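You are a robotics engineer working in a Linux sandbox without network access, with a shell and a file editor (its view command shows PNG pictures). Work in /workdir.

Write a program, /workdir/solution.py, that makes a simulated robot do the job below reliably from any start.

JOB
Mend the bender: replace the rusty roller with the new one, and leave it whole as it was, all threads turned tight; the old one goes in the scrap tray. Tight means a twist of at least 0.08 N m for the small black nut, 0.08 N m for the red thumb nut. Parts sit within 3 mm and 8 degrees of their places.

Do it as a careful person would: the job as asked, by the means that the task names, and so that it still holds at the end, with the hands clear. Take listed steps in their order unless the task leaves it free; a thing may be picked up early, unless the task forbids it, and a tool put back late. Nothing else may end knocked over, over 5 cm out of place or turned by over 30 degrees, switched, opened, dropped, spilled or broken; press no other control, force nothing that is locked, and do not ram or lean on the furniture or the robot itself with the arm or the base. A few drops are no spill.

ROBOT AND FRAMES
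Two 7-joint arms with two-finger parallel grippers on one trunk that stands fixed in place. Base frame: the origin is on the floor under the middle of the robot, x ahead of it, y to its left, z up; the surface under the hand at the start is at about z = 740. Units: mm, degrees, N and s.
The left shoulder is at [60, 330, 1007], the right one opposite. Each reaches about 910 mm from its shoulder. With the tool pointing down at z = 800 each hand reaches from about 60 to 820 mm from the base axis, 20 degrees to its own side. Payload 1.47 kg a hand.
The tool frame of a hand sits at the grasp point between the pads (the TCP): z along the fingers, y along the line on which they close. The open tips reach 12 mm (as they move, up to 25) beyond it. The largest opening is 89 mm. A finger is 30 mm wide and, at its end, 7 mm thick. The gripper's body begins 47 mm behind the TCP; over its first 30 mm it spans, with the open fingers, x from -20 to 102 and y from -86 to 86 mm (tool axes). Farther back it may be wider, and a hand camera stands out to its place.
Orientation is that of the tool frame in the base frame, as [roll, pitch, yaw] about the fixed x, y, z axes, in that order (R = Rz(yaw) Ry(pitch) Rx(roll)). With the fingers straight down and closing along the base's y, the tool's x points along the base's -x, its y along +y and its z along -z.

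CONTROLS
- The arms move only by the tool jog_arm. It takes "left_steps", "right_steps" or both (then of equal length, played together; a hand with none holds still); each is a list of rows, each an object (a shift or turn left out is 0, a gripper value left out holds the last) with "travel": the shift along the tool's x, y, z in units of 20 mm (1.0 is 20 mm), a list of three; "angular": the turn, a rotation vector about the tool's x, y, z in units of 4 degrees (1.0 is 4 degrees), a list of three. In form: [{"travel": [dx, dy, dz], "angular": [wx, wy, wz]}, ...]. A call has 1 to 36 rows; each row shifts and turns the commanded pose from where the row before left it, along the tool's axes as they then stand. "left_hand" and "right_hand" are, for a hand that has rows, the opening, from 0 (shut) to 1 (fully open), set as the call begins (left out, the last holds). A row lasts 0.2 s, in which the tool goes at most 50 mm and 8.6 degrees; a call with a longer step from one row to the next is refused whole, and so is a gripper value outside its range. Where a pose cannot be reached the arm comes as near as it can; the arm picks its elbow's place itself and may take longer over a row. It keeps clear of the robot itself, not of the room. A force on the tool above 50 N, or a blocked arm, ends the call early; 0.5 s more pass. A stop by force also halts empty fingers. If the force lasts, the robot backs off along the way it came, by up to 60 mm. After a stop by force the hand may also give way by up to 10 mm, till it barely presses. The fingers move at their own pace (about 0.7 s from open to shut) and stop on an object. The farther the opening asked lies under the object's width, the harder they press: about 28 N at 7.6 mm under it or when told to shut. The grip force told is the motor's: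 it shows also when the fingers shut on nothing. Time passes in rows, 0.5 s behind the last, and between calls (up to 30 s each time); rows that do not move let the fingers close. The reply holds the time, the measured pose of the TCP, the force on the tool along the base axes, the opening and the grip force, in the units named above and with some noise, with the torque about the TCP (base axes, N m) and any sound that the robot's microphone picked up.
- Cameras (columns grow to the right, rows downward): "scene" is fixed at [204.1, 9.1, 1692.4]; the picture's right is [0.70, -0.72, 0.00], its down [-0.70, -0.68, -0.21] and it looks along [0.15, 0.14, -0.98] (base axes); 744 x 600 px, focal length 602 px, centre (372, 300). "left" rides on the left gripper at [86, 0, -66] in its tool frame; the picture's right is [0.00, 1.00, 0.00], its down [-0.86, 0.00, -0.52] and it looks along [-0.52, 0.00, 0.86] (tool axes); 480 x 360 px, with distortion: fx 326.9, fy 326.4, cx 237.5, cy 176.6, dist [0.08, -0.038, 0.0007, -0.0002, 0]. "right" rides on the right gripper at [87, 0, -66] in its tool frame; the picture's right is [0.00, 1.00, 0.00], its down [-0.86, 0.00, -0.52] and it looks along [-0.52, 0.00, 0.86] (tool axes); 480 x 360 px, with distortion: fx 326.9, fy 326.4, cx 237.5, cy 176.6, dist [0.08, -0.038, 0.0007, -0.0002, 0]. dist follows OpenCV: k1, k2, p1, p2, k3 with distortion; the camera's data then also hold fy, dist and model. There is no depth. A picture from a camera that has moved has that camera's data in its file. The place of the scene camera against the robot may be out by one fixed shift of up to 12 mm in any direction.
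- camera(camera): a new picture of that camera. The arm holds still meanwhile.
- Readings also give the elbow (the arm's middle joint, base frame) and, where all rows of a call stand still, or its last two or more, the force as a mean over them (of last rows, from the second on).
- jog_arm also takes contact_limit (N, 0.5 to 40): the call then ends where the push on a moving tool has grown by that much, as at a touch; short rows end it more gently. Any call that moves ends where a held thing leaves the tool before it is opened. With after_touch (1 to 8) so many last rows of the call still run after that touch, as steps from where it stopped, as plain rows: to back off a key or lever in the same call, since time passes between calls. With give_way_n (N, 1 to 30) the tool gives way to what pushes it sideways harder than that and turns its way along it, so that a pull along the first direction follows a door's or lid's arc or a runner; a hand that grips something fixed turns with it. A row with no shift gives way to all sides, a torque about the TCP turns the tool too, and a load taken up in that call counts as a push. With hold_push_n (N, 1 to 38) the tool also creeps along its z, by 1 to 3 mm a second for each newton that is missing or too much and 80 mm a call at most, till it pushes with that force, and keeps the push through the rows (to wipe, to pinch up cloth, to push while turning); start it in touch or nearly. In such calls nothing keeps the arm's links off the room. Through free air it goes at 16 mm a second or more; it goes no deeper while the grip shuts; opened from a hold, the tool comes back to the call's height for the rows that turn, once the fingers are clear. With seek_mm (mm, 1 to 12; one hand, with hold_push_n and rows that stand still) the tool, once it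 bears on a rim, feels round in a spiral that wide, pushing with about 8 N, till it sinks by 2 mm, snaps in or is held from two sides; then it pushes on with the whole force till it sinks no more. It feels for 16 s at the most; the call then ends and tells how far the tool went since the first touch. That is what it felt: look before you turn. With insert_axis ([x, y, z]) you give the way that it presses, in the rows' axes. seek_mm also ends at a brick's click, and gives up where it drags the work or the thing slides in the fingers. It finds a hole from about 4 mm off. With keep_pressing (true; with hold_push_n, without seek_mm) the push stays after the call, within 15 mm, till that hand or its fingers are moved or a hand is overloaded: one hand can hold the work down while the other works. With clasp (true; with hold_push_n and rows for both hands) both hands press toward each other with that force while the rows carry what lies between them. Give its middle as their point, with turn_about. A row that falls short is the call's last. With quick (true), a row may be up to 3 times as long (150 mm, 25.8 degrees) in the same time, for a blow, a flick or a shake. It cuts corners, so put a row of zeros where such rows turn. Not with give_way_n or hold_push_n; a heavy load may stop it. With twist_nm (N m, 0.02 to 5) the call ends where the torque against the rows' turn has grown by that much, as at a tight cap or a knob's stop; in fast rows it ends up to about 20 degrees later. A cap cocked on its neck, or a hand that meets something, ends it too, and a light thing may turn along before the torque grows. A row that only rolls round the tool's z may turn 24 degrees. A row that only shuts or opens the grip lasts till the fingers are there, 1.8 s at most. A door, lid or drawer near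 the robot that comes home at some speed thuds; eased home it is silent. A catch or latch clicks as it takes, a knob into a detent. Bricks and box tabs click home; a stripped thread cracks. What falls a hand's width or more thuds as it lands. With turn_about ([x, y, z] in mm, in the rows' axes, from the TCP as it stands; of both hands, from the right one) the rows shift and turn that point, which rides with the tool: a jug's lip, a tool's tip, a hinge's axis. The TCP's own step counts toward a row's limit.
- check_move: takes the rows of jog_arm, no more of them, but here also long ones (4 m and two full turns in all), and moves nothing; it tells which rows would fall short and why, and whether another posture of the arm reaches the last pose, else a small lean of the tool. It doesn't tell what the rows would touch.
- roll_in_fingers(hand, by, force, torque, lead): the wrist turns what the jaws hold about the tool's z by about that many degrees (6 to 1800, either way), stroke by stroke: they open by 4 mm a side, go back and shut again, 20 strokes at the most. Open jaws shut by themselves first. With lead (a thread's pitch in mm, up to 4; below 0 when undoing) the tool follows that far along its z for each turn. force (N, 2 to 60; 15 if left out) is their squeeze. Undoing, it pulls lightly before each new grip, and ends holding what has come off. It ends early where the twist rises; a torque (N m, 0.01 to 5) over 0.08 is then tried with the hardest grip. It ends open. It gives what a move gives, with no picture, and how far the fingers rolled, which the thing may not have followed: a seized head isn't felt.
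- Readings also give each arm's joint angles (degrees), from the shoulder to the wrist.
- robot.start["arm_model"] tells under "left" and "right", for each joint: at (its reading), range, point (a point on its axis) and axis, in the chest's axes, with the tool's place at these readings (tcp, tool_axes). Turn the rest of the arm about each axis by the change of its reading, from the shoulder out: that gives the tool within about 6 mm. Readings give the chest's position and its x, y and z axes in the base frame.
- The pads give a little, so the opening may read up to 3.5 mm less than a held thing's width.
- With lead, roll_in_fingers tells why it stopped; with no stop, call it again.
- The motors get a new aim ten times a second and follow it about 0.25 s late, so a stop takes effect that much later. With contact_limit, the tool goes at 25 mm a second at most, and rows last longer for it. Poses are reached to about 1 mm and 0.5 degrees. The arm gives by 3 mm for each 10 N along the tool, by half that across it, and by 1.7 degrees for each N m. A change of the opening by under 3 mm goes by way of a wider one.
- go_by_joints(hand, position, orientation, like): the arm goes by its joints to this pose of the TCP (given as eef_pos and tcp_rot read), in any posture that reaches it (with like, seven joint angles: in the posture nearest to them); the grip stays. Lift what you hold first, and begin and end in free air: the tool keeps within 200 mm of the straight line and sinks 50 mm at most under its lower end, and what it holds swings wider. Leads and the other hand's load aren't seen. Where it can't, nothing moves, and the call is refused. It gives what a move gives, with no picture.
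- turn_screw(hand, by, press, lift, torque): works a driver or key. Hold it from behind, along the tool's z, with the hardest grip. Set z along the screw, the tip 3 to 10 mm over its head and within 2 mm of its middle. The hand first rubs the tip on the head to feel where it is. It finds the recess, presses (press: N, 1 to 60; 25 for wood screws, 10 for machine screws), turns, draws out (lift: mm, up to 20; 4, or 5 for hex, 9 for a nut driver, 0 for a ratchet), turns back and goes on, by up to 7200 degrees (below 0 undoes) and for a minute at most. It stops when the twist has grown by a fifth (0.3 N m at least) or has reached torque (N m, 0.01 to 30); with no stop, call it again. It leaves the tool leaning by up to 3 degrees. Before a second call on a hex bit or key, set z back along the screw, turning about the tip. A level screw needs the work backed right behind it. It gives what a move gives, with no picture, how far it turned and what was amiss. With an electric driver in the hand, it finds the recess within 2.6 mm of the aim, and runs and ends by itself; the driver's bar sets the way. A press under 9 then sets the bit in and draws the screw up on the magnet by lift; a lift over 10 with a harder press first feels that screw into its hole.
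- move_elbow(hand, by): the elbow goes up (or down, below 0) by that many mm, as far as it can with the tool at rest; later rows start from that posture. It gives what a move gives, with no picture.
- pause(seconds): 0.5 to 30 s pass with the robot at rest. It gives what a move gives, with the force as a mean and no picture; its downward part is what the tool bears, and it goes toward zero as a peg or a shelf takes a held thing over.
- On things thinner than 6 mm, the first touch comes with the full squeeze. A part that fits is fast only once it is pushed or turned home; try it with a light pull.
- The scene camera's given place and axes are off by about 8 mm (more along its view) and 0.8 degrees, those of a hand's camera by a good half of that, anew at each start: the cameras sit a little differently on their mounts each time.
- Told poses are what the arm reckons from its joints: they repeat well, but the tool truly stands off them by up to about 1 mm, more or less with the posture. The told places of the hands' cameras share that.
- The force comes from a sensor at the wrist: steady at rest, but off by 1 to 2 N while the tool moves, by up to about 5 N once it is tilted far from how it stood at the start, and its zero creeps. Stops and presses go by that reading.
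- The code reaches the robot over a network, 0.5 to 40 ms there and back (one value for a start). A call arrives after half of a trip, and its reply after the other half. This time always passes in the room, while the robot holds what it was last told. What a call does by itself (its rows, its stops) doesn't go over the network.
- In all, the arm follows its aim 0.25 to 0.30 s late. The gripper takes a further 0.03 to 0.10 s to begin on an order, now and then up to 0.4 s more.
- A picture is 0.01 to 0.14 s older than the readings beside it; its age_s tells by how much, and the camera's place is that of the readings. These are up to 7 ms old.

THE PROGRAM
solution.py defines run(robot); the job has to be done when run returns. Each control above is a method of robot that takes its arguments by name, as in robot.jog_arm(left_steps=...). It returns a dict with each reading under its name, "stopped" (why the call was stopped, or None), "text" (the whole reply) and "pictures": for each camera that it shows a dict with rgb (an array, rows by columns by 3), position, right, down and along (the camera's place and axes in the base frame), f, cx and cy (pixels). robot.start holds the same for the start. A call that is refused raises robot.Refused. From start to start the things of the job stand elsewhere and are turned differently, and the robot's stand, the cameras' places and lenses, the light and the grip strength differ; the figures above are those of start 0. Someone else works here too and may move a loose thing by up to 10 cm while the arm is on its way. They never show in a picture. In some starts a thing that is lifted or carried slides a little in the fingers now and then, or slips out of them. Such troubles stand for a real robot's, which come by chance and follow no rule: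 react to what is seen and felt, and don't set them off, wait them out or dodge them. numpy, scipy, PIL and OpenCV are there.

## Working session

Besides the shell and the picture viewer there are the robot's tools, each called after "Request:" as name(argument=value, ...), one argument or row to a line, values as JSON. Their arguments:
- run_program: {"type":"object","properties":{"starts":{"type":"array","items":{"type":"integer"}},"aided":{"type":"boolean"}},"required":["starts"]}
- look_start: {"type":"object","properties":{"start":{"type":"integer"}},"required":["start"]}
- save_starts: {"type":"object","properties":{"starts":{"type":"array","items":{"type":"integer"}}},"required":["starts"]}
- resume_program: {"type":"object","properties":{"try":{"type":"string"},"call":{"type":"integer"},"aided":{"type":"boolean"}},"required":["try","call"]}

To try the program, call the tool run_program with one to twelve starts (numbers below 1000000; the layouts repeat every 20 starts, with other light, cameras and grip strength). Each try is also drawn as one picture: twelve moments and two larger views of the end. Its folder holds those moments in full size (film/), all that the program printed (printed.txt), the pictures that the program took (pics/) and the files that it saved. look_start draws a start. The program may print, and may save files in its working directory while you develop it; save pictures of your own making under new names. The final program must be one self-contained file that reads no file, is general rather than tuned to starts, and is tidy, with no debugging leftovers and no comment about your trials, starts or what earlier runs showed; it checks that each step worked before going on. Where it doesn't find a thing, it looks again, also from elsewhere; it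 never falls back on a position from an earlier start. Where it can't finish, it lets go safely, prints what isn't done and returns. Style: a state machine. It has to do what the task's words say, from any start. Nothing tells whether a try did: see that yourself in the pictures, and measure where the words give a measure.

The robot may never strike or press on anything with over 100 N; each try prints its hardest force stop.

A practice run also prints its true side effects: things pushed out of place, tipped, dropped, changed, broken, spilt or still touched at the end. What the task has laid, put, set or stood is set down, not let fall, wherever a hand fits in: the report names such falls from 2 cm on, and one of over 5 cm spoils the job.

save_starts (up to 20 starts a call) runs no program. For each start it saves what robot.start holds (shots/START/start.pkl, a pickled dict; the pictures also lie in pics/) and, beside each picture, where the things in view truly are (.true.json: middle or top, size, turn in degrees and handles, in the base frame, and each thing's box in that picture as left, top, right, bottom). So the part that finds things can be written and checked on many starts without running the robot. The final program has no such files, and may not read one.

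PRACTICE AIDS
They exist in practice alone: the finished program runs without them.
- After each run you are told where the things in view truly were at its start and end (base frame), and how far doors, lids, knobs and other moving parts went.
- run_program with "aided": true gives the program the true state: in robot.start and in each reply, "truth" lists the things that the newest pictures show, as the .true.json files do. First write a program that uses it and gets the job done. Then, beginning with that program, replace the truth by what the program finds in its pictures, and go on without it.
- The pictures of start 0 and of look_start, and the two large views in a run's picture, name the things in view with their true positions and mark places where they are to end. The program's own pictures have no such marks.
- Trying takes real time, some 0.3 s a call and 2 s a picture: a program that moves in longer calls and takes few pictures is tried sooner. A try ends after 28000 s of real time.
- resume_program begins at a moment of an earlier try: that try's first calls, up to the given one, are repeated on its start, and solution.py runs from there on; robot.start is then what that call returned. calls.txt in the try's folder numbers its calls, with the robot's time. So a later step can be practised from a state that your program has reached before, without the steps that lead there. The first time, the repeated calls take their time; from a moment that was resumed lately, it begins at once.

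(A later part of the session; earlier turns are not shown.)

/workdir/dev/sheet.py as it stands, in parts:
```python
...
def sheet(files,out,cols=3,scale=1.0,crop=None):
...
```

View /workdir/v/a.png

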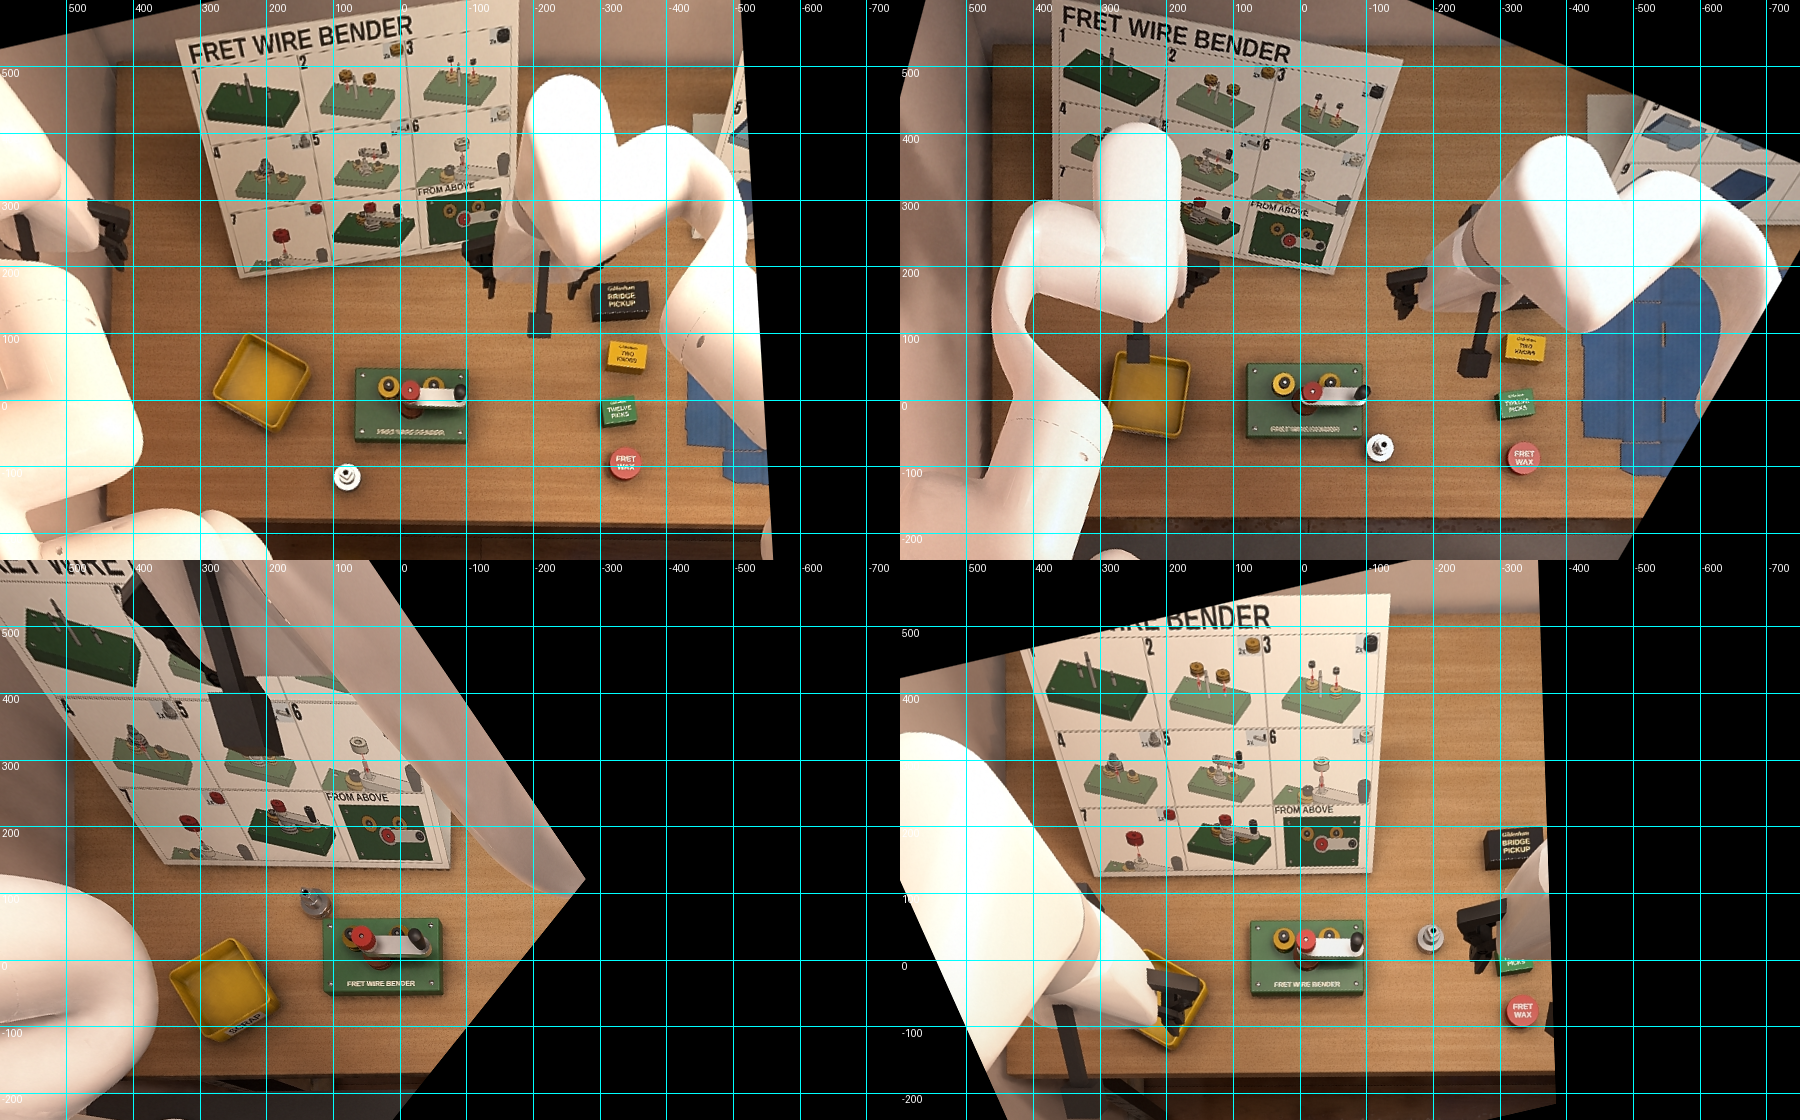

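```bash
cd /workdir; ls; ls dev runs; cat dev/base.py dev/base2.py dev/cam.py dev/sheet.py
```

```text
all.txt
dev
pics
runs
shots
solution.py
start0
v
dev:
base.py
base2.py
cam.py
e1.py
e10.py
e2.py
e3.py
e4.py
e5.py
e6.py
e7.py
e8.py
e9.py
sheet.py

runs:
002_start0
003_start0
004_start0
005_start0
006_start0
007_start0
008_start0
009_start0
010_start0
011_start0
012_start0
import math, time, pickle
import numpy as np
import cv2
from scipy.spatial.transform import Rotation as Rot

def rot_of(rpy):
    return Rot.from_euler('xyz', rpy, degrees=True).as_matrix()

def down(yaw=0.0, lean=0.0):
    """fingers down; yaw 0 = camera on the robot's side"""
    return Rot.from_euler('z', yaw, degrees=True).as_matrix() @ np.diag([-1., 1., -1.]) @ Rot.from_euler('y', lean, degrees=True).as_matrix()

class Dev:
    def __init__(s, robot):
        s.r = robot
        s.last = robot.start
        s.n = 0
        s.log = []
    def pose(s, h):
        return np.array(s.last[h + '_eef_pos'], float), rot_of(s.last[h + '_tcp_rot'])
    def rows(s, p0, R0, p1, R1, step=40., turn=8.):
        rv = Rot.from_matrix(R0.T @ R1).as_rotvec()
        n = max(1, math.ceil(max(np.linalg.norm(p1 - p0) / step, np.degrees(np.linalg.norm(rv)) / turn)))
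        out = []
        for i in range(n):
            R = R0 @ Rot.from_rotvec(rv * i / n).as_matrix()
            out.append({'travel': (R.T @ (p1 - p0) / n / 20).tolist(), 'angular': (np.degrees(rv) / n / 4).tolist()})
        return out
    def show(s, h, tag=''):
        L = s.last
        print(tag, 't', L['time_s'], L[h + '_eef_pos'], L[h + '_tcp_rot'], 'F', L[h + '_force'], 'M', L[h + '_moment'], 'op', L[h + '_opening'], L[h + '_finger_force'], 'J', L[h + '_joint angles'], 'stop', L['stopped'], list(L.get('pictures', {})))
    def call(s, name, **kw):
        t = time.time()
        s.last = getattr(s.r, name)(**kw)
        s.dt = time.time() - t
        return s.last
    def go(s, h, p, R=None, grip=None, step=40., turn=8., **kw):
        p0, R0 = s.pose(h)
        R = R0 if R is None else R
        rows = s.rows(p0, R0, np.array(p, float), R, step, turn)
        while rows:
            a = {h + '_steps': rows[:36]}
            if grip is not None:
                a[h + '_hand'] = grip
            s.call('jog_arm', **a, **kw)
            rows = rows[36:]
            if s.last['stopped']:
                break
        s.show(h, 'go %s dt %.1f' % (np.round(p, 1), s.dt))
    def fine(s, h, p, R=None, n=3):
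        R = s.pose(h)[1] if R is None else R
        for i in range(n):
            p0, R0 = s.pose(h)
            if np.linalg.norm(p0 - p) < 0.2 and np.degrees(Rot.from_matrix(R0.T @ R).magnitude()) < 0.2:
                break
            s.call('jog_arm', **{h + '_steps': s.rows(p0, R0, np.array(p, float), R) + [{}] * 2})
            s.show(h, '   fine')
    def grip(s, h, mm, n=1):
        s.call('jog_arm', **{h + '_steps': [{}] * n, h + '_hand': float(np.clip(mm / 88.8, 0, 1))})
        s.show(h, 'grip %s' % mm)
    def pic(s, c, tag=''):
        t = time.time()
        r = s.r.camera(camera=c)
        s.dt = time.time() - t
        s.log.append((tag, c, r, {k: v for k, v in s.last.items() if k != 'pictures'}))
        pickle.dump(s.log, open('log.pkl', 'wb'))
        print('pic', c, tag, 'dt %.1f' % s.dt)
        return r['pictures'][c]
    def view(s, h, target, dist, yaw, lean=0., tag=''):
        R = down(yaw, lean)
        cam = np.array([86., 0, -66]) + dist * np.array([-0.5165, 0, 0.8562])
        s.go(h, np.array(target) - R @ cam, R)
        return s.pic(h, tag)
    def truth(s, name):
        return [t for t in s.last.get('truth', {}).get('things', []) if t['name'] == name] if isinstance(s.last.get('truth'), dict) else [t for t in s.last.get('truth', []) if t['name'] == name]
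class Dev2(Dev):
    h = 'right'
    def __init__(s, robot):
        super().__init__(robot)
        s.sync()
    def sync(s):
        s.cp, s.cR = s.pose(s.h); s.k = 1
    def mv(s, p, R=None, grip=None, step=40., turn=8., still=0, tag='', **kw):
        h = s.h
        R = s.cR if R is None else R
        p = np.array(p, float)
        p0 = s.cp
        rows = s.rows(s.cp, s.cR, p, R, step, turn) + [{}] * still
        while rows:
            a = {h + '_steps': rows[:36]}
            if grip is not None:
                a[h + '_hand'] = grip / 88.8
            s.call('jog_arm', **a, **kw)
            rows = rows[36:]
            if s.last['stopped']:
                break
        mp, mR = s.pose(h)
        if s.last['stopped'] and 'lies on the row' in s.last['stopped']:
            u = (p - p0) / np.linalg.norm(p - p0)
            s.cp, s.cR = p0 + u * ((mp - p0) @ u), R
        elif s.last['stopped'] or np.linalg.norm(mp - p) > 2.5 or 'hold_push_n' in kw or 'give_way_n' in kw:
            s.sync()
        else:
            s.cp, s.cR = p, R
            if np.linalg.norm(s.last[h + '_force']) < 2.5:
                s.k = min(s.k + 1, 5)
                s.cp = p + (mp - p) / s.k
                s.cR = R @ Rot.from_rotvec(Rot.from_matrix(R.T @ mR).as_rotvec() / s.k).as_matrix()
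        s.brief('mv %s %s' % (tag, np.round(p, 1)))
    def brief(s, tag):
        L = s.last; h = s.h
        print(tag, 't', L['time_s'], L[h + '_eef_pos'], L[h + '_tcp_rot'], 'F', L[h + '_force'], 'M', L[h + '_moment'], 'op', L[h + '_opening'], L[h + '_finger_force'], (L['stopped'] or '')[:110])
    def tail(s):
        print(s.last['text'].split('chest axes')[1].split('\n', 1)[-1])
    def tr(s, *names):
        s.pic(s.h, ' '.join(names))
        print([(t['name'], t['centre'], t['yaw'], t['tilt'], t['foot_top_z']) for t in s.log[-1][2].get('truth', []) if any(n in t['name'] for n in names)])
import numpy as np, cv2, pickle
def ray(pic,u,v):
    K=np.array([[pic['f'],0,pic['cx']],[0,pic.get('fy',pic['f']),pic['cy']],[0,0,1.]])
    x,y=cv2.undistortPoints(np.array([[[u,v]]],float),K,np.array(pic.get('dist',np.zeros(5)),float))[0,0]
    return x*pic['right']+y*pic['down']+pic['along']
def onz(pic,u,v,z):
    r=ray(pic,u,v); return pic['position']+r*(z-pic['position'][2])/r[2]
def proj(pic,P):
    d=np.asarray(P,float)-pic['position']
    x=d@pic['right']/(d@pic['along']); y=d@pic['down']/(d@pic['along'])
    k=pic.get('dist',np.zeros(5)); r2=x*x+y*y; f=1+k[0]*r2+k[1]*r2*r2
    return np.stack([pic['cx']+pic['f']*(x*f+2*k[2]*x*y+k[3]*(r2+2*x*x)),pic['cy']+pic.get('fy',pic['f'])*(y*f+k[2]*(r2+2*y*y)+2*k[3]*x*y)],-1)
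def ortho(pic,x0,x1,y0,y1,z,res=1.):
    X,Y=np.meshgrid(np.arange(x1,x0,-res),np.arange(y1,y0,-res),indexing='ij')
    uv=proj(pic,np.stack([X,Y,np.full_like(X,z)],-1)).astype(np.float32)
    return cv2.remap(pic['rgb'],uv[...,0],uv[...,1],cv2.INTER_LINEAR)
import sys,pickle,glob
from PIL import Image, ImageDraw
def sheet(files,out,cols=3,scale=1.0,crop=None):
    ims=[]
    for f in files:
        im=Image.open(f).convert('RGB')
        if crop: im=im.crop(crop)
        if im.size[0]>700 and not crop: im=im.resize((480,387),Image.LANCZOS).crop((0,13,480,373))
        im=im.resize((int(im.size[0]*scale),int(im.size[1]*scale)),Image.LANCZOS)
        ImageDraw.Draw(im).text((3,3),f.split('/')[-1],fill=(0,255,255))
        ims.append(im)
    w,h=ims[0].size
    rows=(len(ims)+cols-1)//cols
    W=Image.new('RGB',(w*cols,h*rows))
    for i,im in enumerate(ims): W.paste(im,((i%cols)*w,(i//cols)*h))
    W.save(out)
if __name__=='__main__':
    run=sys.argv[1]; cols=int(sys.argv[2]); scale=float(sys.argv[3])
    fs=sorted(f for f in glob.glob(f'{run}/pics/*.png') if '/000_' not in f)
    if len(sys.argv)>4: fs=eval('fs['+sys.argv[4]+']')
    sheet(fs,'v/sheet.png',cols,scale)
```

```bash
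cd /workdir; cat shots/0/pics/*scene*.true.json | head -150; ls shots/0/pics; cat dev/e5.py 2>/dev/null | head -150
```

```text
{"time_s": 0.0, "things": [{"name": "new roller", "centre": [392.0, -86.0, 758.0], "size": [39.0, 39.0, 36.0], "yaw": -131.0, "tilt": 0, "foot_top_z": [740.0, 776.0], "box": [477, 361, 504, 387]}, {"name": "brass guide roller", "centre": [426.0, 103.0, 767.0], "size": [31.0, 31.0, 14.0], "yaw": -90.0, "tilt": 0, "foot_top_z": [760.0, 774.0], "box": [408, 264, 429, 285]}, {"name": "brass guide roller", "centre": [426.0, 37.0, 767.0], "size": [31.0, 31.0, 14.0], "yaw": -90.0, "tilt": 0, "foot_top_z": [760.0, 774.0], "box": [440, 292, 459, 312]}, {"name": "crank", "centre": [403.0, 35.0, 805.0], "size": [96.0, 26.0, 41.0], "yaw": -90.0, "tilt": 3, "foot_top_z": [783.0, 828.0], "box": [415, 291, 468, 336]}, {"name": "white spacer", "centre": [403.0, 70.0, 802.0], "size": [21.0, 21.0, 10.0], "yaw": -90.0, "tilt": 2, "foot_top_z": [796.0, 807.0]}, {"name": "small black nut", "centre": [426.0, 103.0, 779.0], "size": [15.0, 15.0, 9.0], "yaw": -90.0, "tilt": 0, "foot_top_z": [775.0, 784.0], "box": [413, 267, 424, 278]}, {"name": "small black nut", "centre": [426.0, 37.0, 779.0], "size": [15.0, 15.0, 9.0], "yaw": -90.0, "tilt": 0, "foot_top_z": [775.0, 784.0], "box": [444, 296, 455, 307]}, {"name": "red thumb nut", "centre": [403.0, 70.0, 813.0], "size": [27.0, 27.0, 13.0], "yaw": -90.0, "tilt": 0, "foot_top_z": [807.0, 820.0], "box": [416, 283, 436, 303]}, {"name": "rusty roller", "centre": [403.0, 70.0, 778.0], "size": [39.0, 39.0, 36.0], "yaw": -90.0, "tilt": 0, "foot_top_z": [760.0, 796.0], "box": [410, 287, 427, 312]}, {"name": "scrap", "top": [349.0, 266.0, 744.0], "size": [104.0, 104.0], "yaw": -125.0}, {"name": "scrap tray", "centre": [349.0, 266.0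, 754.0], "size": [110.0, 110.0, 28.0], "yaw": -125.0, "tilt": 0, "foot_top_z": [740.0, 768.0], "box": [273, 203, 350, 281]}, {"name": "pick carton", "centre": [403.0, -240.0, 749.0], "size": [50.0, 38.0, 18.0], "yaw": -82.0, "tilt": 0, "foot_top_z": [740.0, 758.0], "box": [549, 419, 592, 459]}, {"name": "knob carton", "centre": [483.0, -250.0, 752.0], "size": [56.0, 36.0, 24.0], "yaw": -96.0, "tilt": 0, "foot_top_z": [740.0, 764.0], "box": [586, 384, 621, 427]}, {"name": "pickup carton", "centre": [568.0, -240.0, 753.0], "size": [82.0, 46.0, 26.0], "yaw": -86.0, "tilt": 0, "foot_top_z": [740.0, 766.0]}, {"name": "wax tin", "centre": [323.0, -250.0, 749.0], "size": [47.0, 47.0, 19.0], "yaw": -90.0, "tilt": 0, "foot_top_z": [740.0, 759.0], "box": [524, 466, 559, 500]}, {"name": "bender leaflet", "centre": [700.0, 191.0, 873.0], "size": [420.0, 193.0, 265.0], "yaw": -84.0, "tilt": 0, "foot_top_z": [740.0, 1005.0], "box": [379, 0, 690, 246]}]}000_left.json
000_left.png
000_left.true.json
000_right.json
000_right.png
000_right.true.json
000_scene.json
000_scene.png
000_scene.true.json
def run(robot):
    d = Dev(robot)
    h = 'right'
    D = down(0); Q = down(-90)
    d.go(h, [403, 70, 870], Q)
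    def step(v, a=(0, 0, 0), n=0):
        d.call('jog_arm', right_steps=[{'travel': [x / 20 for x in v], 'angular': [x / 4 for x in a]}] + [{}] * n)
        L = d.last
        print(v, L['time_s'], L['right_eef_pos'], L['right_tcp_rot'], L['right_joint angles'])
    for v, n in (((0.2, 0, 0), 8), ((-0.2, 0, 0), 8), ((0, 0.2, 0), 8), ((0, -0.2, 0), 8), ((0, 0, 0.2), 8), ((0, 0, -0.2), 8), ((0, 0, 3), 6), ((0, 0, -3), 6), ((3, 0, 0), 4), ((-3, 0, 0), 4)):
        for i in range(n):
            step(v)
    # black nut
    R = down(-35)
    d.go(h, [426, 103, 860], R, grip=25 / 88.8)
    d.go(h, [426, 103, 815], R)
    d.fine(h, [426, 103, 802], R)
    d.pic(h)
    d.grip(h, 0)
    d.pic(h)
    for i in range(12):
        d.call('jog_arm', right_steps=[{'angular': [0, 0, 0.25]}, {}, {}])
        d.show(h, 'twist')
        if abs(d.last['right_moment'][2]) > 0.11:
            break
    r = robot.camera(camera=h)
    print([(t['name'], t['centre'], t['yaw']) for t in r['truth'] if 'black' in t['name']])
    d.grip(h, 25)
    d.go(h, [426, 103, 880], R)
```

View /workdir/start0/pics/000_scene.png

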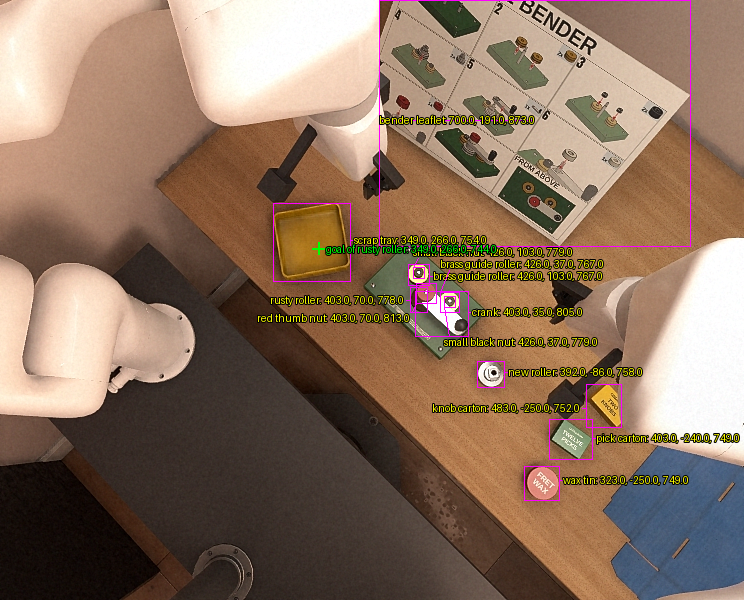

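```bash
cd /workdir; python3 dev/sheet.py runs/003_start0 4 0.8; ls runs/003_start0/pics runs/006_start0/pics | tr '\n' ' '
```

```text
runs/003_start0/pics: 000_left.json 000_left.png 000_right.json 000_right.png 000_scene.json 000_scene.png 002_right.json 002_right.png 005_right.json 005_right.png 009_right.json 009_right.png 013_right.json 013_right.png 015_right.json 015_right.png 019_right.json 019_right.png 022_right.json 022_right.png 025_right.json 025_right.png 028_right.json 028_right.png 031_scene.json 031_scene.png  runs/006_start0/pics: 083_right.json 083_right.png 089_right.json 089_right.png 091_right.json 091_right.png 094_right.json 094_right.png 096_right.json 096_right.png 103_right.json 103_right.png 105_right.json 105_right.png 107_right.json 107_right.png 112_right.json 112_right.png 115_right.json 115_right.png 118_right.json 118_right.png 120_right.json 120_right.png 126_right.json 126_right.png 128_right.json 128_right.png 131_right.json 131_right.png 136_right.json 136_right.png 138_right.json 138_right.png 141_right.json 141_right.png 144_right.json 144_right.png 146_right.json 146_right.png 150_right.json 150_right.png 156_right.json 156_right.png 158_right.json 158_right.png 160_right.json 160_right.png 166_right.json 166_right.png 168_right.json 168_right.png 171_right.json 171_right.png 173_right.json 173_right.png 176_right.json 176_right.png 178_scene.json 178_scene.png 
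```

View /workdir/v/sheet.png

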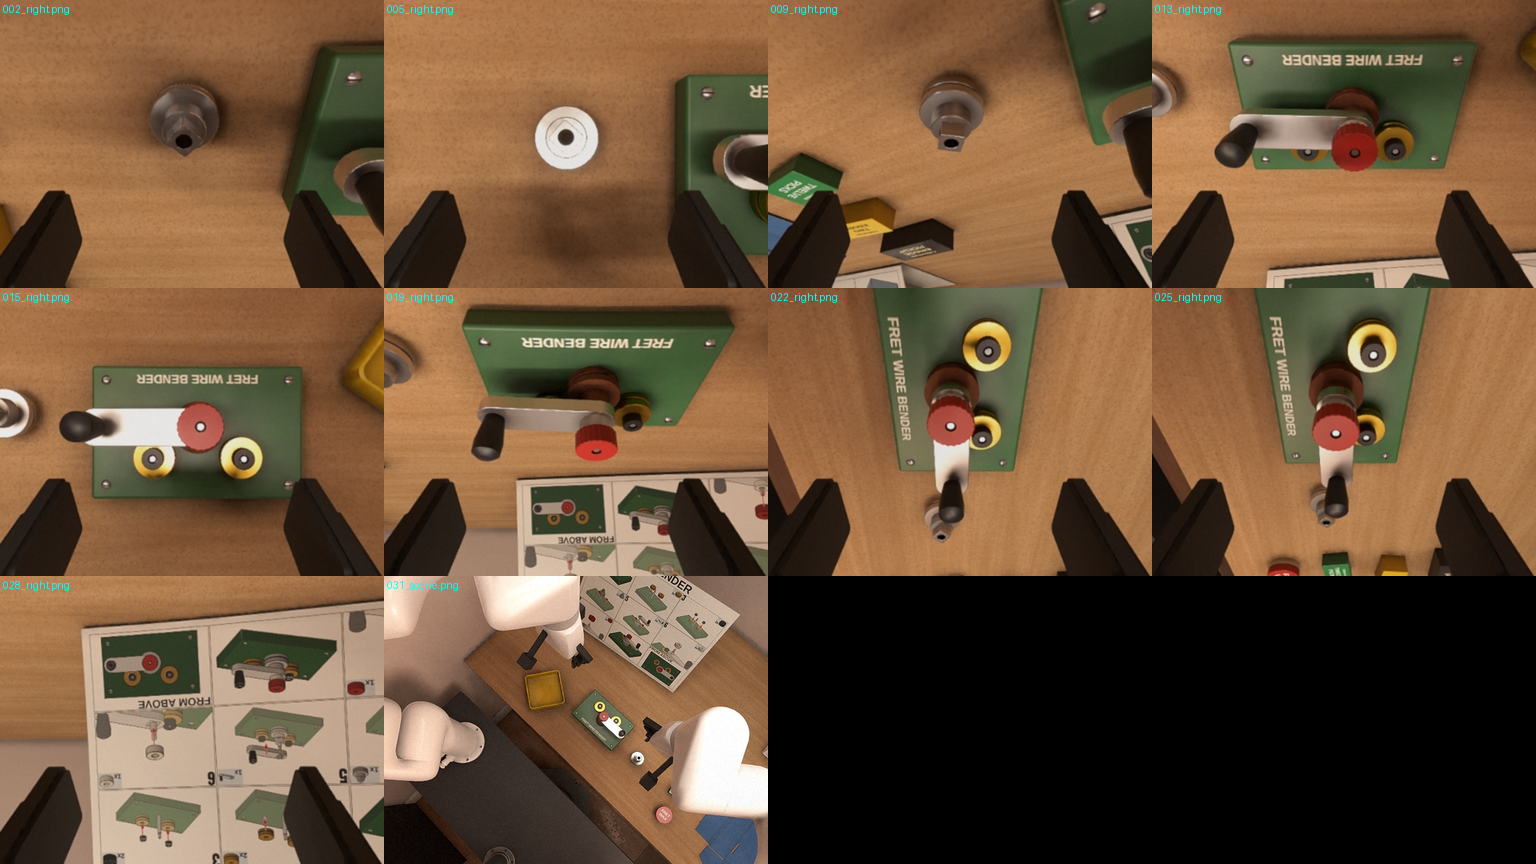

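```bash
cd /workdir; python3 dev/sheet.py runs/006_start0 5 0.7; cat dev/e6.py | head -120
```

```text
def run(robot):
    d = Dev2(robot)
    h = 'right'
    D = down(0); Q = down(-90); R = down(-41)
    d.mv([392, -86, 880], R, grip=30)
    d.mv([392, -86, 810], R)
    d.mv([392, -86, 792], R, step=6)
    d.grip(h, 0)
    d.mv([392, -86, 880], R, still=3)
    d.tr('new')
    print(d.last['text'])
    for off in ((0, 0), (0.8, 0), (0, 0.8), (1.5, 0), (0, 1.5), (0, 2.2), (0, 3)):
        x, y = 403 + off[0], 70 + off[1]
        d.mv([x, y, 885], Q)
        d.mv([x, y, 875], Q)
        d.mv([x, y, 808], Q, step=4, contact_limit=5, tag=str(off))
        d.call('pause', seconds=0.5); d.brief('pause')
        if off[1] >= 1.5:
            d.call('jog_arm', right_steps=[{}] * 3, hold_push_n=10, seek_mm=4); d.brief('seek'); d.tail(); d.sync()
            d.tr('new')
            x, y = d.cp[:2]
        d.mv([x, y, 885], Q, step=8)
    x, y = 403, 70
    d.mv([x, y, 885], Q)
    d.mv([x, y, 875], Q)
    d.mv([x, y, 808], Q, step=4, contact_limit=5)
    d.grip(h, 30)
    d.tr('new')
    d.mv([x, y, 880], Q)
```

View /workdir/v/sheet.png

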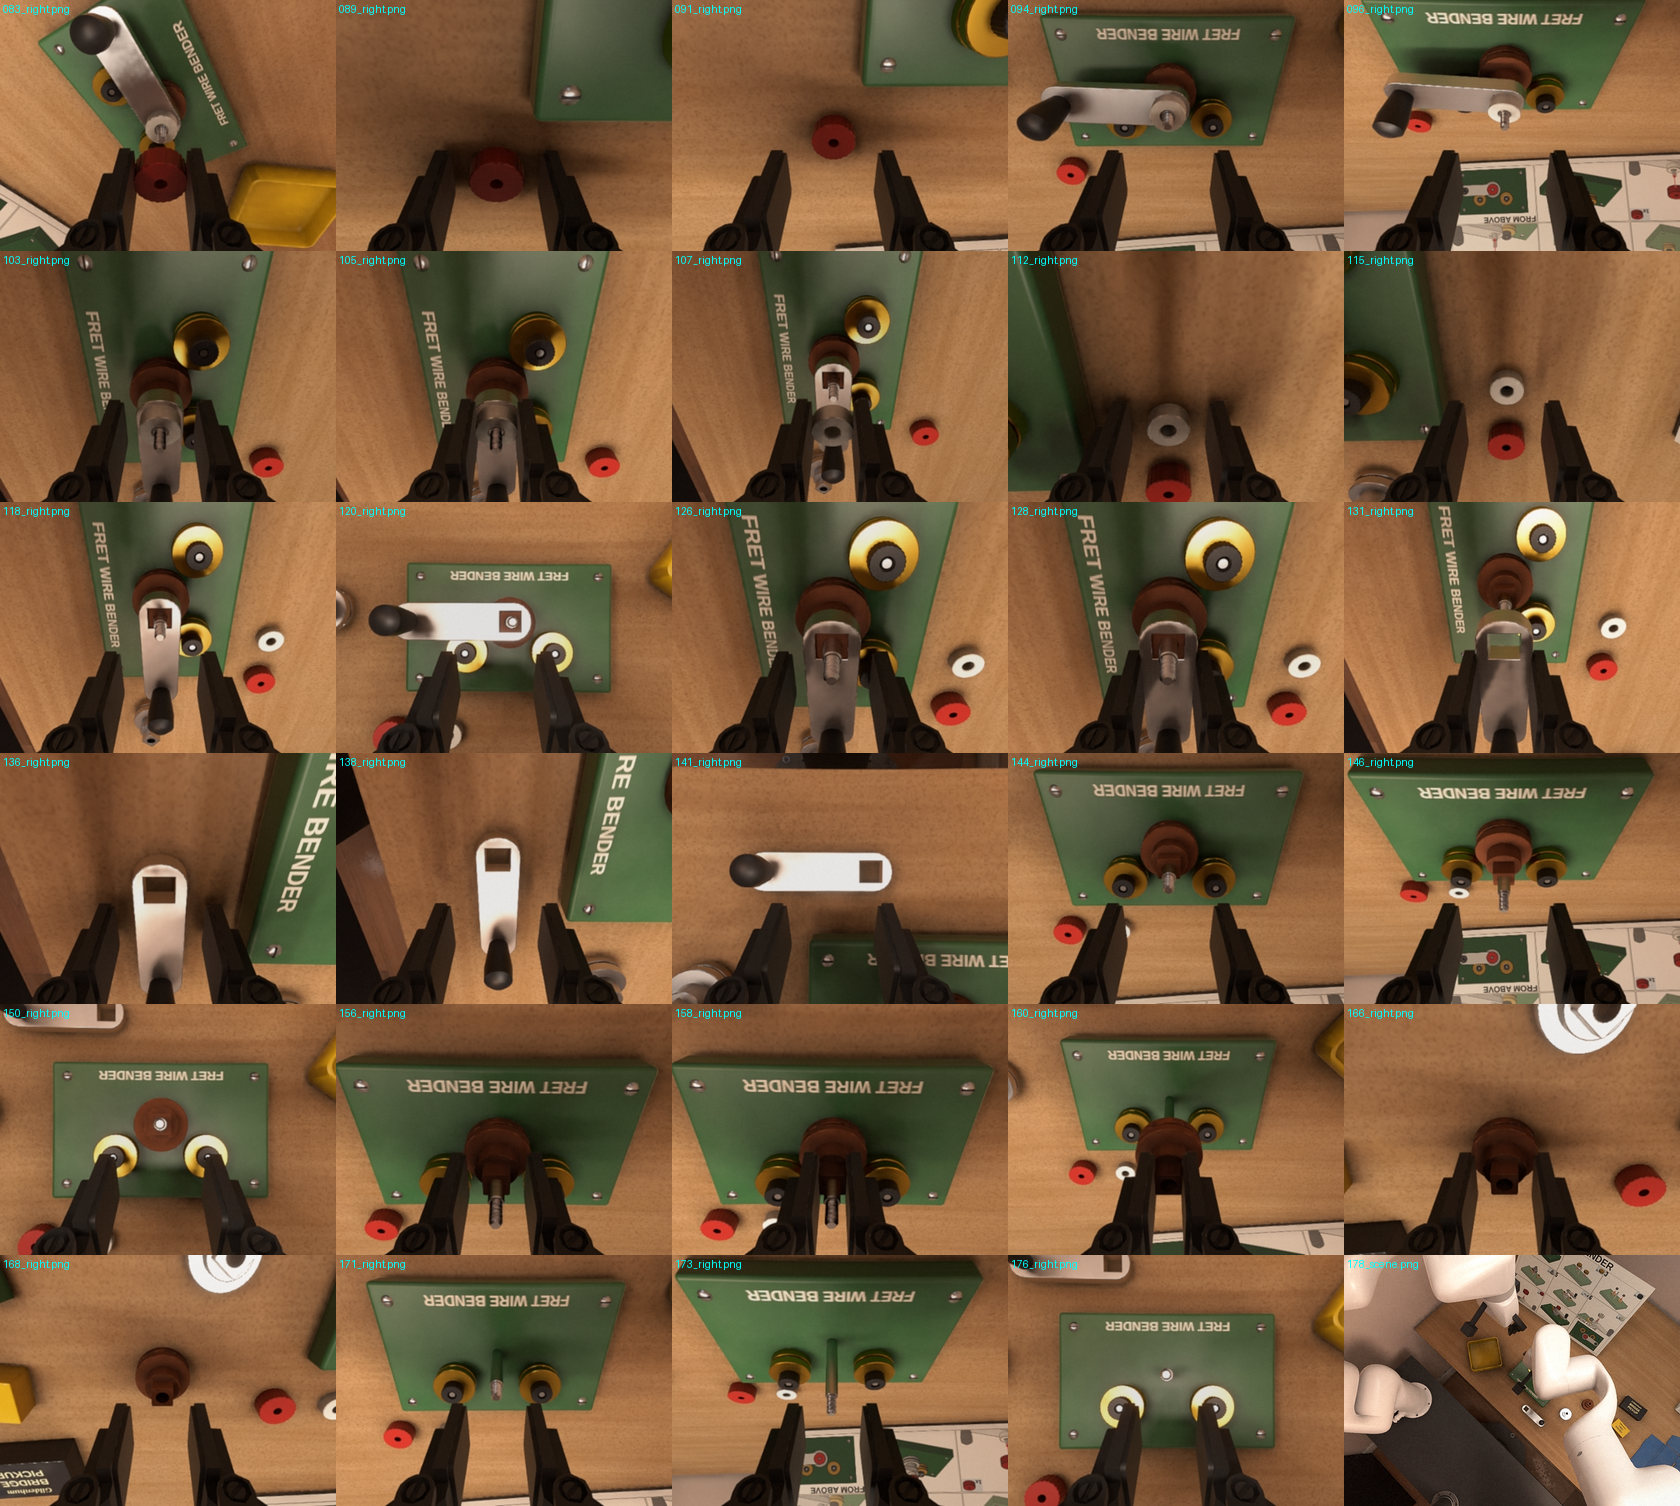

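```bash
cd /workdir; python3 - <<'E'
import pickle,json,glob
import numpy as np
for s in range(20):
    st=pickle.load(open(f'shots/{s}/start.pkl','rb'))
    T={}
    for f in glob.glob(f'shots/{s}/pics/*.true.json'):
        for t in json.load(open(f))['things']:
            T[t['name']]=t
    g=lambda n:(T[n]['centre'][:2]+[T[n]['yaw']]) if n in T else None
    print(s,'post',g('red thumb nut'),'new',g('new roller'),'tray',g('scrap tray'),'leaf',g('bender leaflet'),'L',st['left_eef_pos'],'Le',st['left_elbow'],'R',st['right_eef_pos'])
E
```

```text
0 post [403.0, 70.0, -90.0] new [392.0, -86.0, -131.0] tray [349.0, 266.0, -125.0] leaf [700.0, 191.0, -84.0] L [403.1, 227.1, 1043.4] Le [19.9, 416.9, 1288.9] R [446.1, -122.8, 1028.1]
1 post [353.0, 20.0, -90.0] new [438.0, 119.0, 168.0] tray [307.0, 247.0, -60.0] leaf [592.0, 130.0, -91.0] L [503.0, 335.7, 1016.8] Le [171.1, 96.9, 1154.9] R [382.9, -83.6, 1103.2]
2 post [403.0, 70.0, -90.0] new [536.0, -17.0, 98.0] tray [329.0, 254.0, -68.0] leaf [703.0, 129.0, -94.0] L [405.4, 223.8, 1034.9] Le [23.0, 415.1, 1290.1] R [383.6, -77.8, 1068.7]
3 post [353.0, 120.0, -90.0] new [255.0, -102.0, 53.0] tray [353.0, 367.0, -73.0] leaf [656.0, 227.0, -92.0] L [409.0, 411.8, 1112.9] Le [31.9, 226.8, 1285.0] R [461.2, -40.3, 1113.6]
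4 post [403.0, 120.0, -90.0] new [409.0, -29.0, 178.0] tray [458.0, 304.0, -108.0] leaf [709.0, 162.0, -76.0] L [497.5, 360.7, 1054.5] Le [194.1, 109.9, 1156.1] R [388.0, -55.7, 1095.3]
5 post [353.0, 20.0, -90.0] new [322.0, -108.0, 178.0] tray [403.0, 243.0, -111.0] leaf [638.0, 4.0, -104.0] L [388.3, 251.7, 1067.6] Le [-22.0, 365.0, 1291.1] R [427.4, -177.2, 1027.0]
6 post [353.0, 120.0, -90.0] new [335.0, -51.0, -62.0] tray [376.0, 305.0, -109.0] leaf [660.0, 194.0, -92.0] L [360.6, 289.2, 1086.8] Le [-18.0, 468.2, 1259.0] R [390.5, -30.9, 1057.8]
7 post [353.0, 20.0, -90.0] new [310.0, 130.0, -6.0] tray [304.0, 251.0, -124.0] leaf [581.0, 146.0, -92.0] L [444.7, 328.2, 1051.6] Le [30.0, 225.2, 1284.1] R [448.7, -111.9, 1052.4]
8 post [353.0, 20.0, -90.0] new [251.0, 5.0, 173.0] tray [380.0, 206.0, -101.0] leaf [654.0, 20.0, -87.0] L [385.7, 255.3, 1066.4] Le [-27.0, 362.0, 1290.1] R [445.3, -126.9, 1054.3]
9 post [353.0, 20.0, -90.0] new [333.0, -187.0, 58.0] tray [307.0, 208.0, -121.0] leaf [621.0, 116.0, -91.0] L [420.8, 190.4, 1062.7] Le [33.0, 369.0, 1300.9] R [364.9, -142.7, 1102.5]
10 post [453.0, 20.0, -90.0] new [553.0, 51.0, -75.0] tray [456.0, 249.0, -109.0] leaf [719.0, 161.0, -98.0] L [387.4, 253.0, 1056.0] Le [-25.1, 362.1, 1289.9] R [378.5, -100.1, 1106.6]
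11 post [353.0, 20.0, -90.0] new [483.0, 112.0, 29.0] tray [360.0, 246.0, -82.0] leaf [668.0, 95.0, -101.0] L [475.1, 304.5, 1015.8] Le [54.0, 358.9, 1303.0] R [386.6, -64.6, 1052.0]
12 post [353.0, 20.0, -90.0] new [293.0, -115.0, -124.0] tray [386.0, 224.0, -114.0] leaf [658.0, 130.0, -92.0] L [426.1, 180.0, 1073.4] Le [36.1, 352.9, 1303.0] R [443.1, -134.3, 1029.8]
13 post [403.0, 70.0, -90.0] new [298.0, 164.0, 148.0] tray [436.0, 294.0, -118.0] leaf [727.0, 140.0, -81.0] L [446.6, 440.1, 1076.5] Le [51.7, 278.2, 1300.1] R [456.0, -79.6, 1009.9]
14 post [353.0, 20.0, -90.0] new [462.0, 109.0, 123.0] tray [372.0, 269.0, -61.0] leaf [651.0, 166.0, -100.0] L [453.0, 280.5, 1036.5] Le [32.2, 351.1, 1303.1] R [388.1, -51.9, 1108.6]
15 post [553.0, 20.0, -90.0] new [717.0, -107.0, -160.0] tray [614.0, 260.0, -87.0] leaf None L [396.1, 239.4, 1103.1] Le [-8.9, 362.1, 1295.0] R [368.9, -131.2, 1088.8]
16 post [353.0, 70.0, -90.0] new [288.0, -41.0, 117.0] tray [364.0, 298.0, -99.0] leaf [676.0, 216.0, -100.0] L [408.3, 310.0, 1036.2] Le [-6.9, 411.0, 1286.0] R [389.9, -35.9, 1050.8]
17 post [553.0, 20.0, -90.0] new [585.0, -165.0, 118.0] tray [494.0, 241.0, -120.0] leaf None L [346.2, 183.5, 1109.1] Le [-30.8, 368.9, 1288.0] R [416.0, -202.2, 1074.9]
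18 post [353.0, 20.0, -90.0] new [501.0, -9.0, -2.0] tray [397.0, 221.0, -87.0] leaf [640.0, 91.0, -89.0] L [405.8, 222.8, 1046.1] Le [2.9, 364.9, 1297.1] R [448.5, -111.7, 1028.0]
19 post [353.0, 20.0, -90.0] new [434.0, -142.0, -20.0] tray [307.0, 205.0, -108.0] leaf [638.0, 96.0, -100.0] L [429.6, 171.4, 1034.9] Le [46.1, 357.9, 1302.9] R [419.4, -194.9, 1016.5]
```

```bash
cd /workdir; python3 - <<'E'
import sys; sys.path.insert(0,'dev')
from sheet import sheet
sheet([f'shots/{s}/pics/000_right.png' for s in range(20)],'v/sheet.png',5,0.7)
import pickle
st=pickle.load(open('shots/0/start.pkl','rb'))
print(st.keys()); print(st['arm_model']['right'])
E
```

```text
dict_keys(['stopped', 'text', 'time_s', 'left_eef_pos', 'left_tcp_rot', 'left_force', 'left_moment', 'left_opening', 'left_finger_force', 'left_joint angles', 'left_elbow', 'right_eef_pos', 'right_tcp_rot', 'right_force', 'right_moment', 'right_opening', 'right_finger_force', 'right_joint angles', 'right_elbow', 'chest position', 'chest axes', 'pictures', 'arm_model'])
{'at': [45.89, -8.09, -16.53, 115.31, -2.4, 72.53, -149.76], 'range': [[-175.0, 175.0], [-116.0, 118.0], [-175.0, 175.0], [-3.0, 181.0], [-175.0, 175.0], [-95.0, 178.0], [-175.0, 175.0]], 'point': [[60.0, -330.0, 0.0], [60.0, -330.0, 0.0], [31.3, -359.6, 290.1], [76.7, -334.2, 297.2], [380.7, -160.8, 267.8], [380.7, -160.8, 267.8], [446.2, -122.6, 170.7]], 'axis': [[0.0, 0.0, 1.0], [-0.718, 0.696, 0.0], [-0.0979, -0.101, 0.9901], [-0.4923, 0.8695, 0.04], [0.8238, 0.4802, -0.3013], [-0.5036, 0.8639, 0.0001], [-0.001, -0.0005, -1.0]], 'slides': [False, False, False, False, False, False, False], 'tcp': [446.1, -122.6, 20.9], 'tool_axes': [[-1.0, 0.0001, 0.001], [0.0001, 1.0, -0.0005], [-0.001, -0.0005, -1.0]]}
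```

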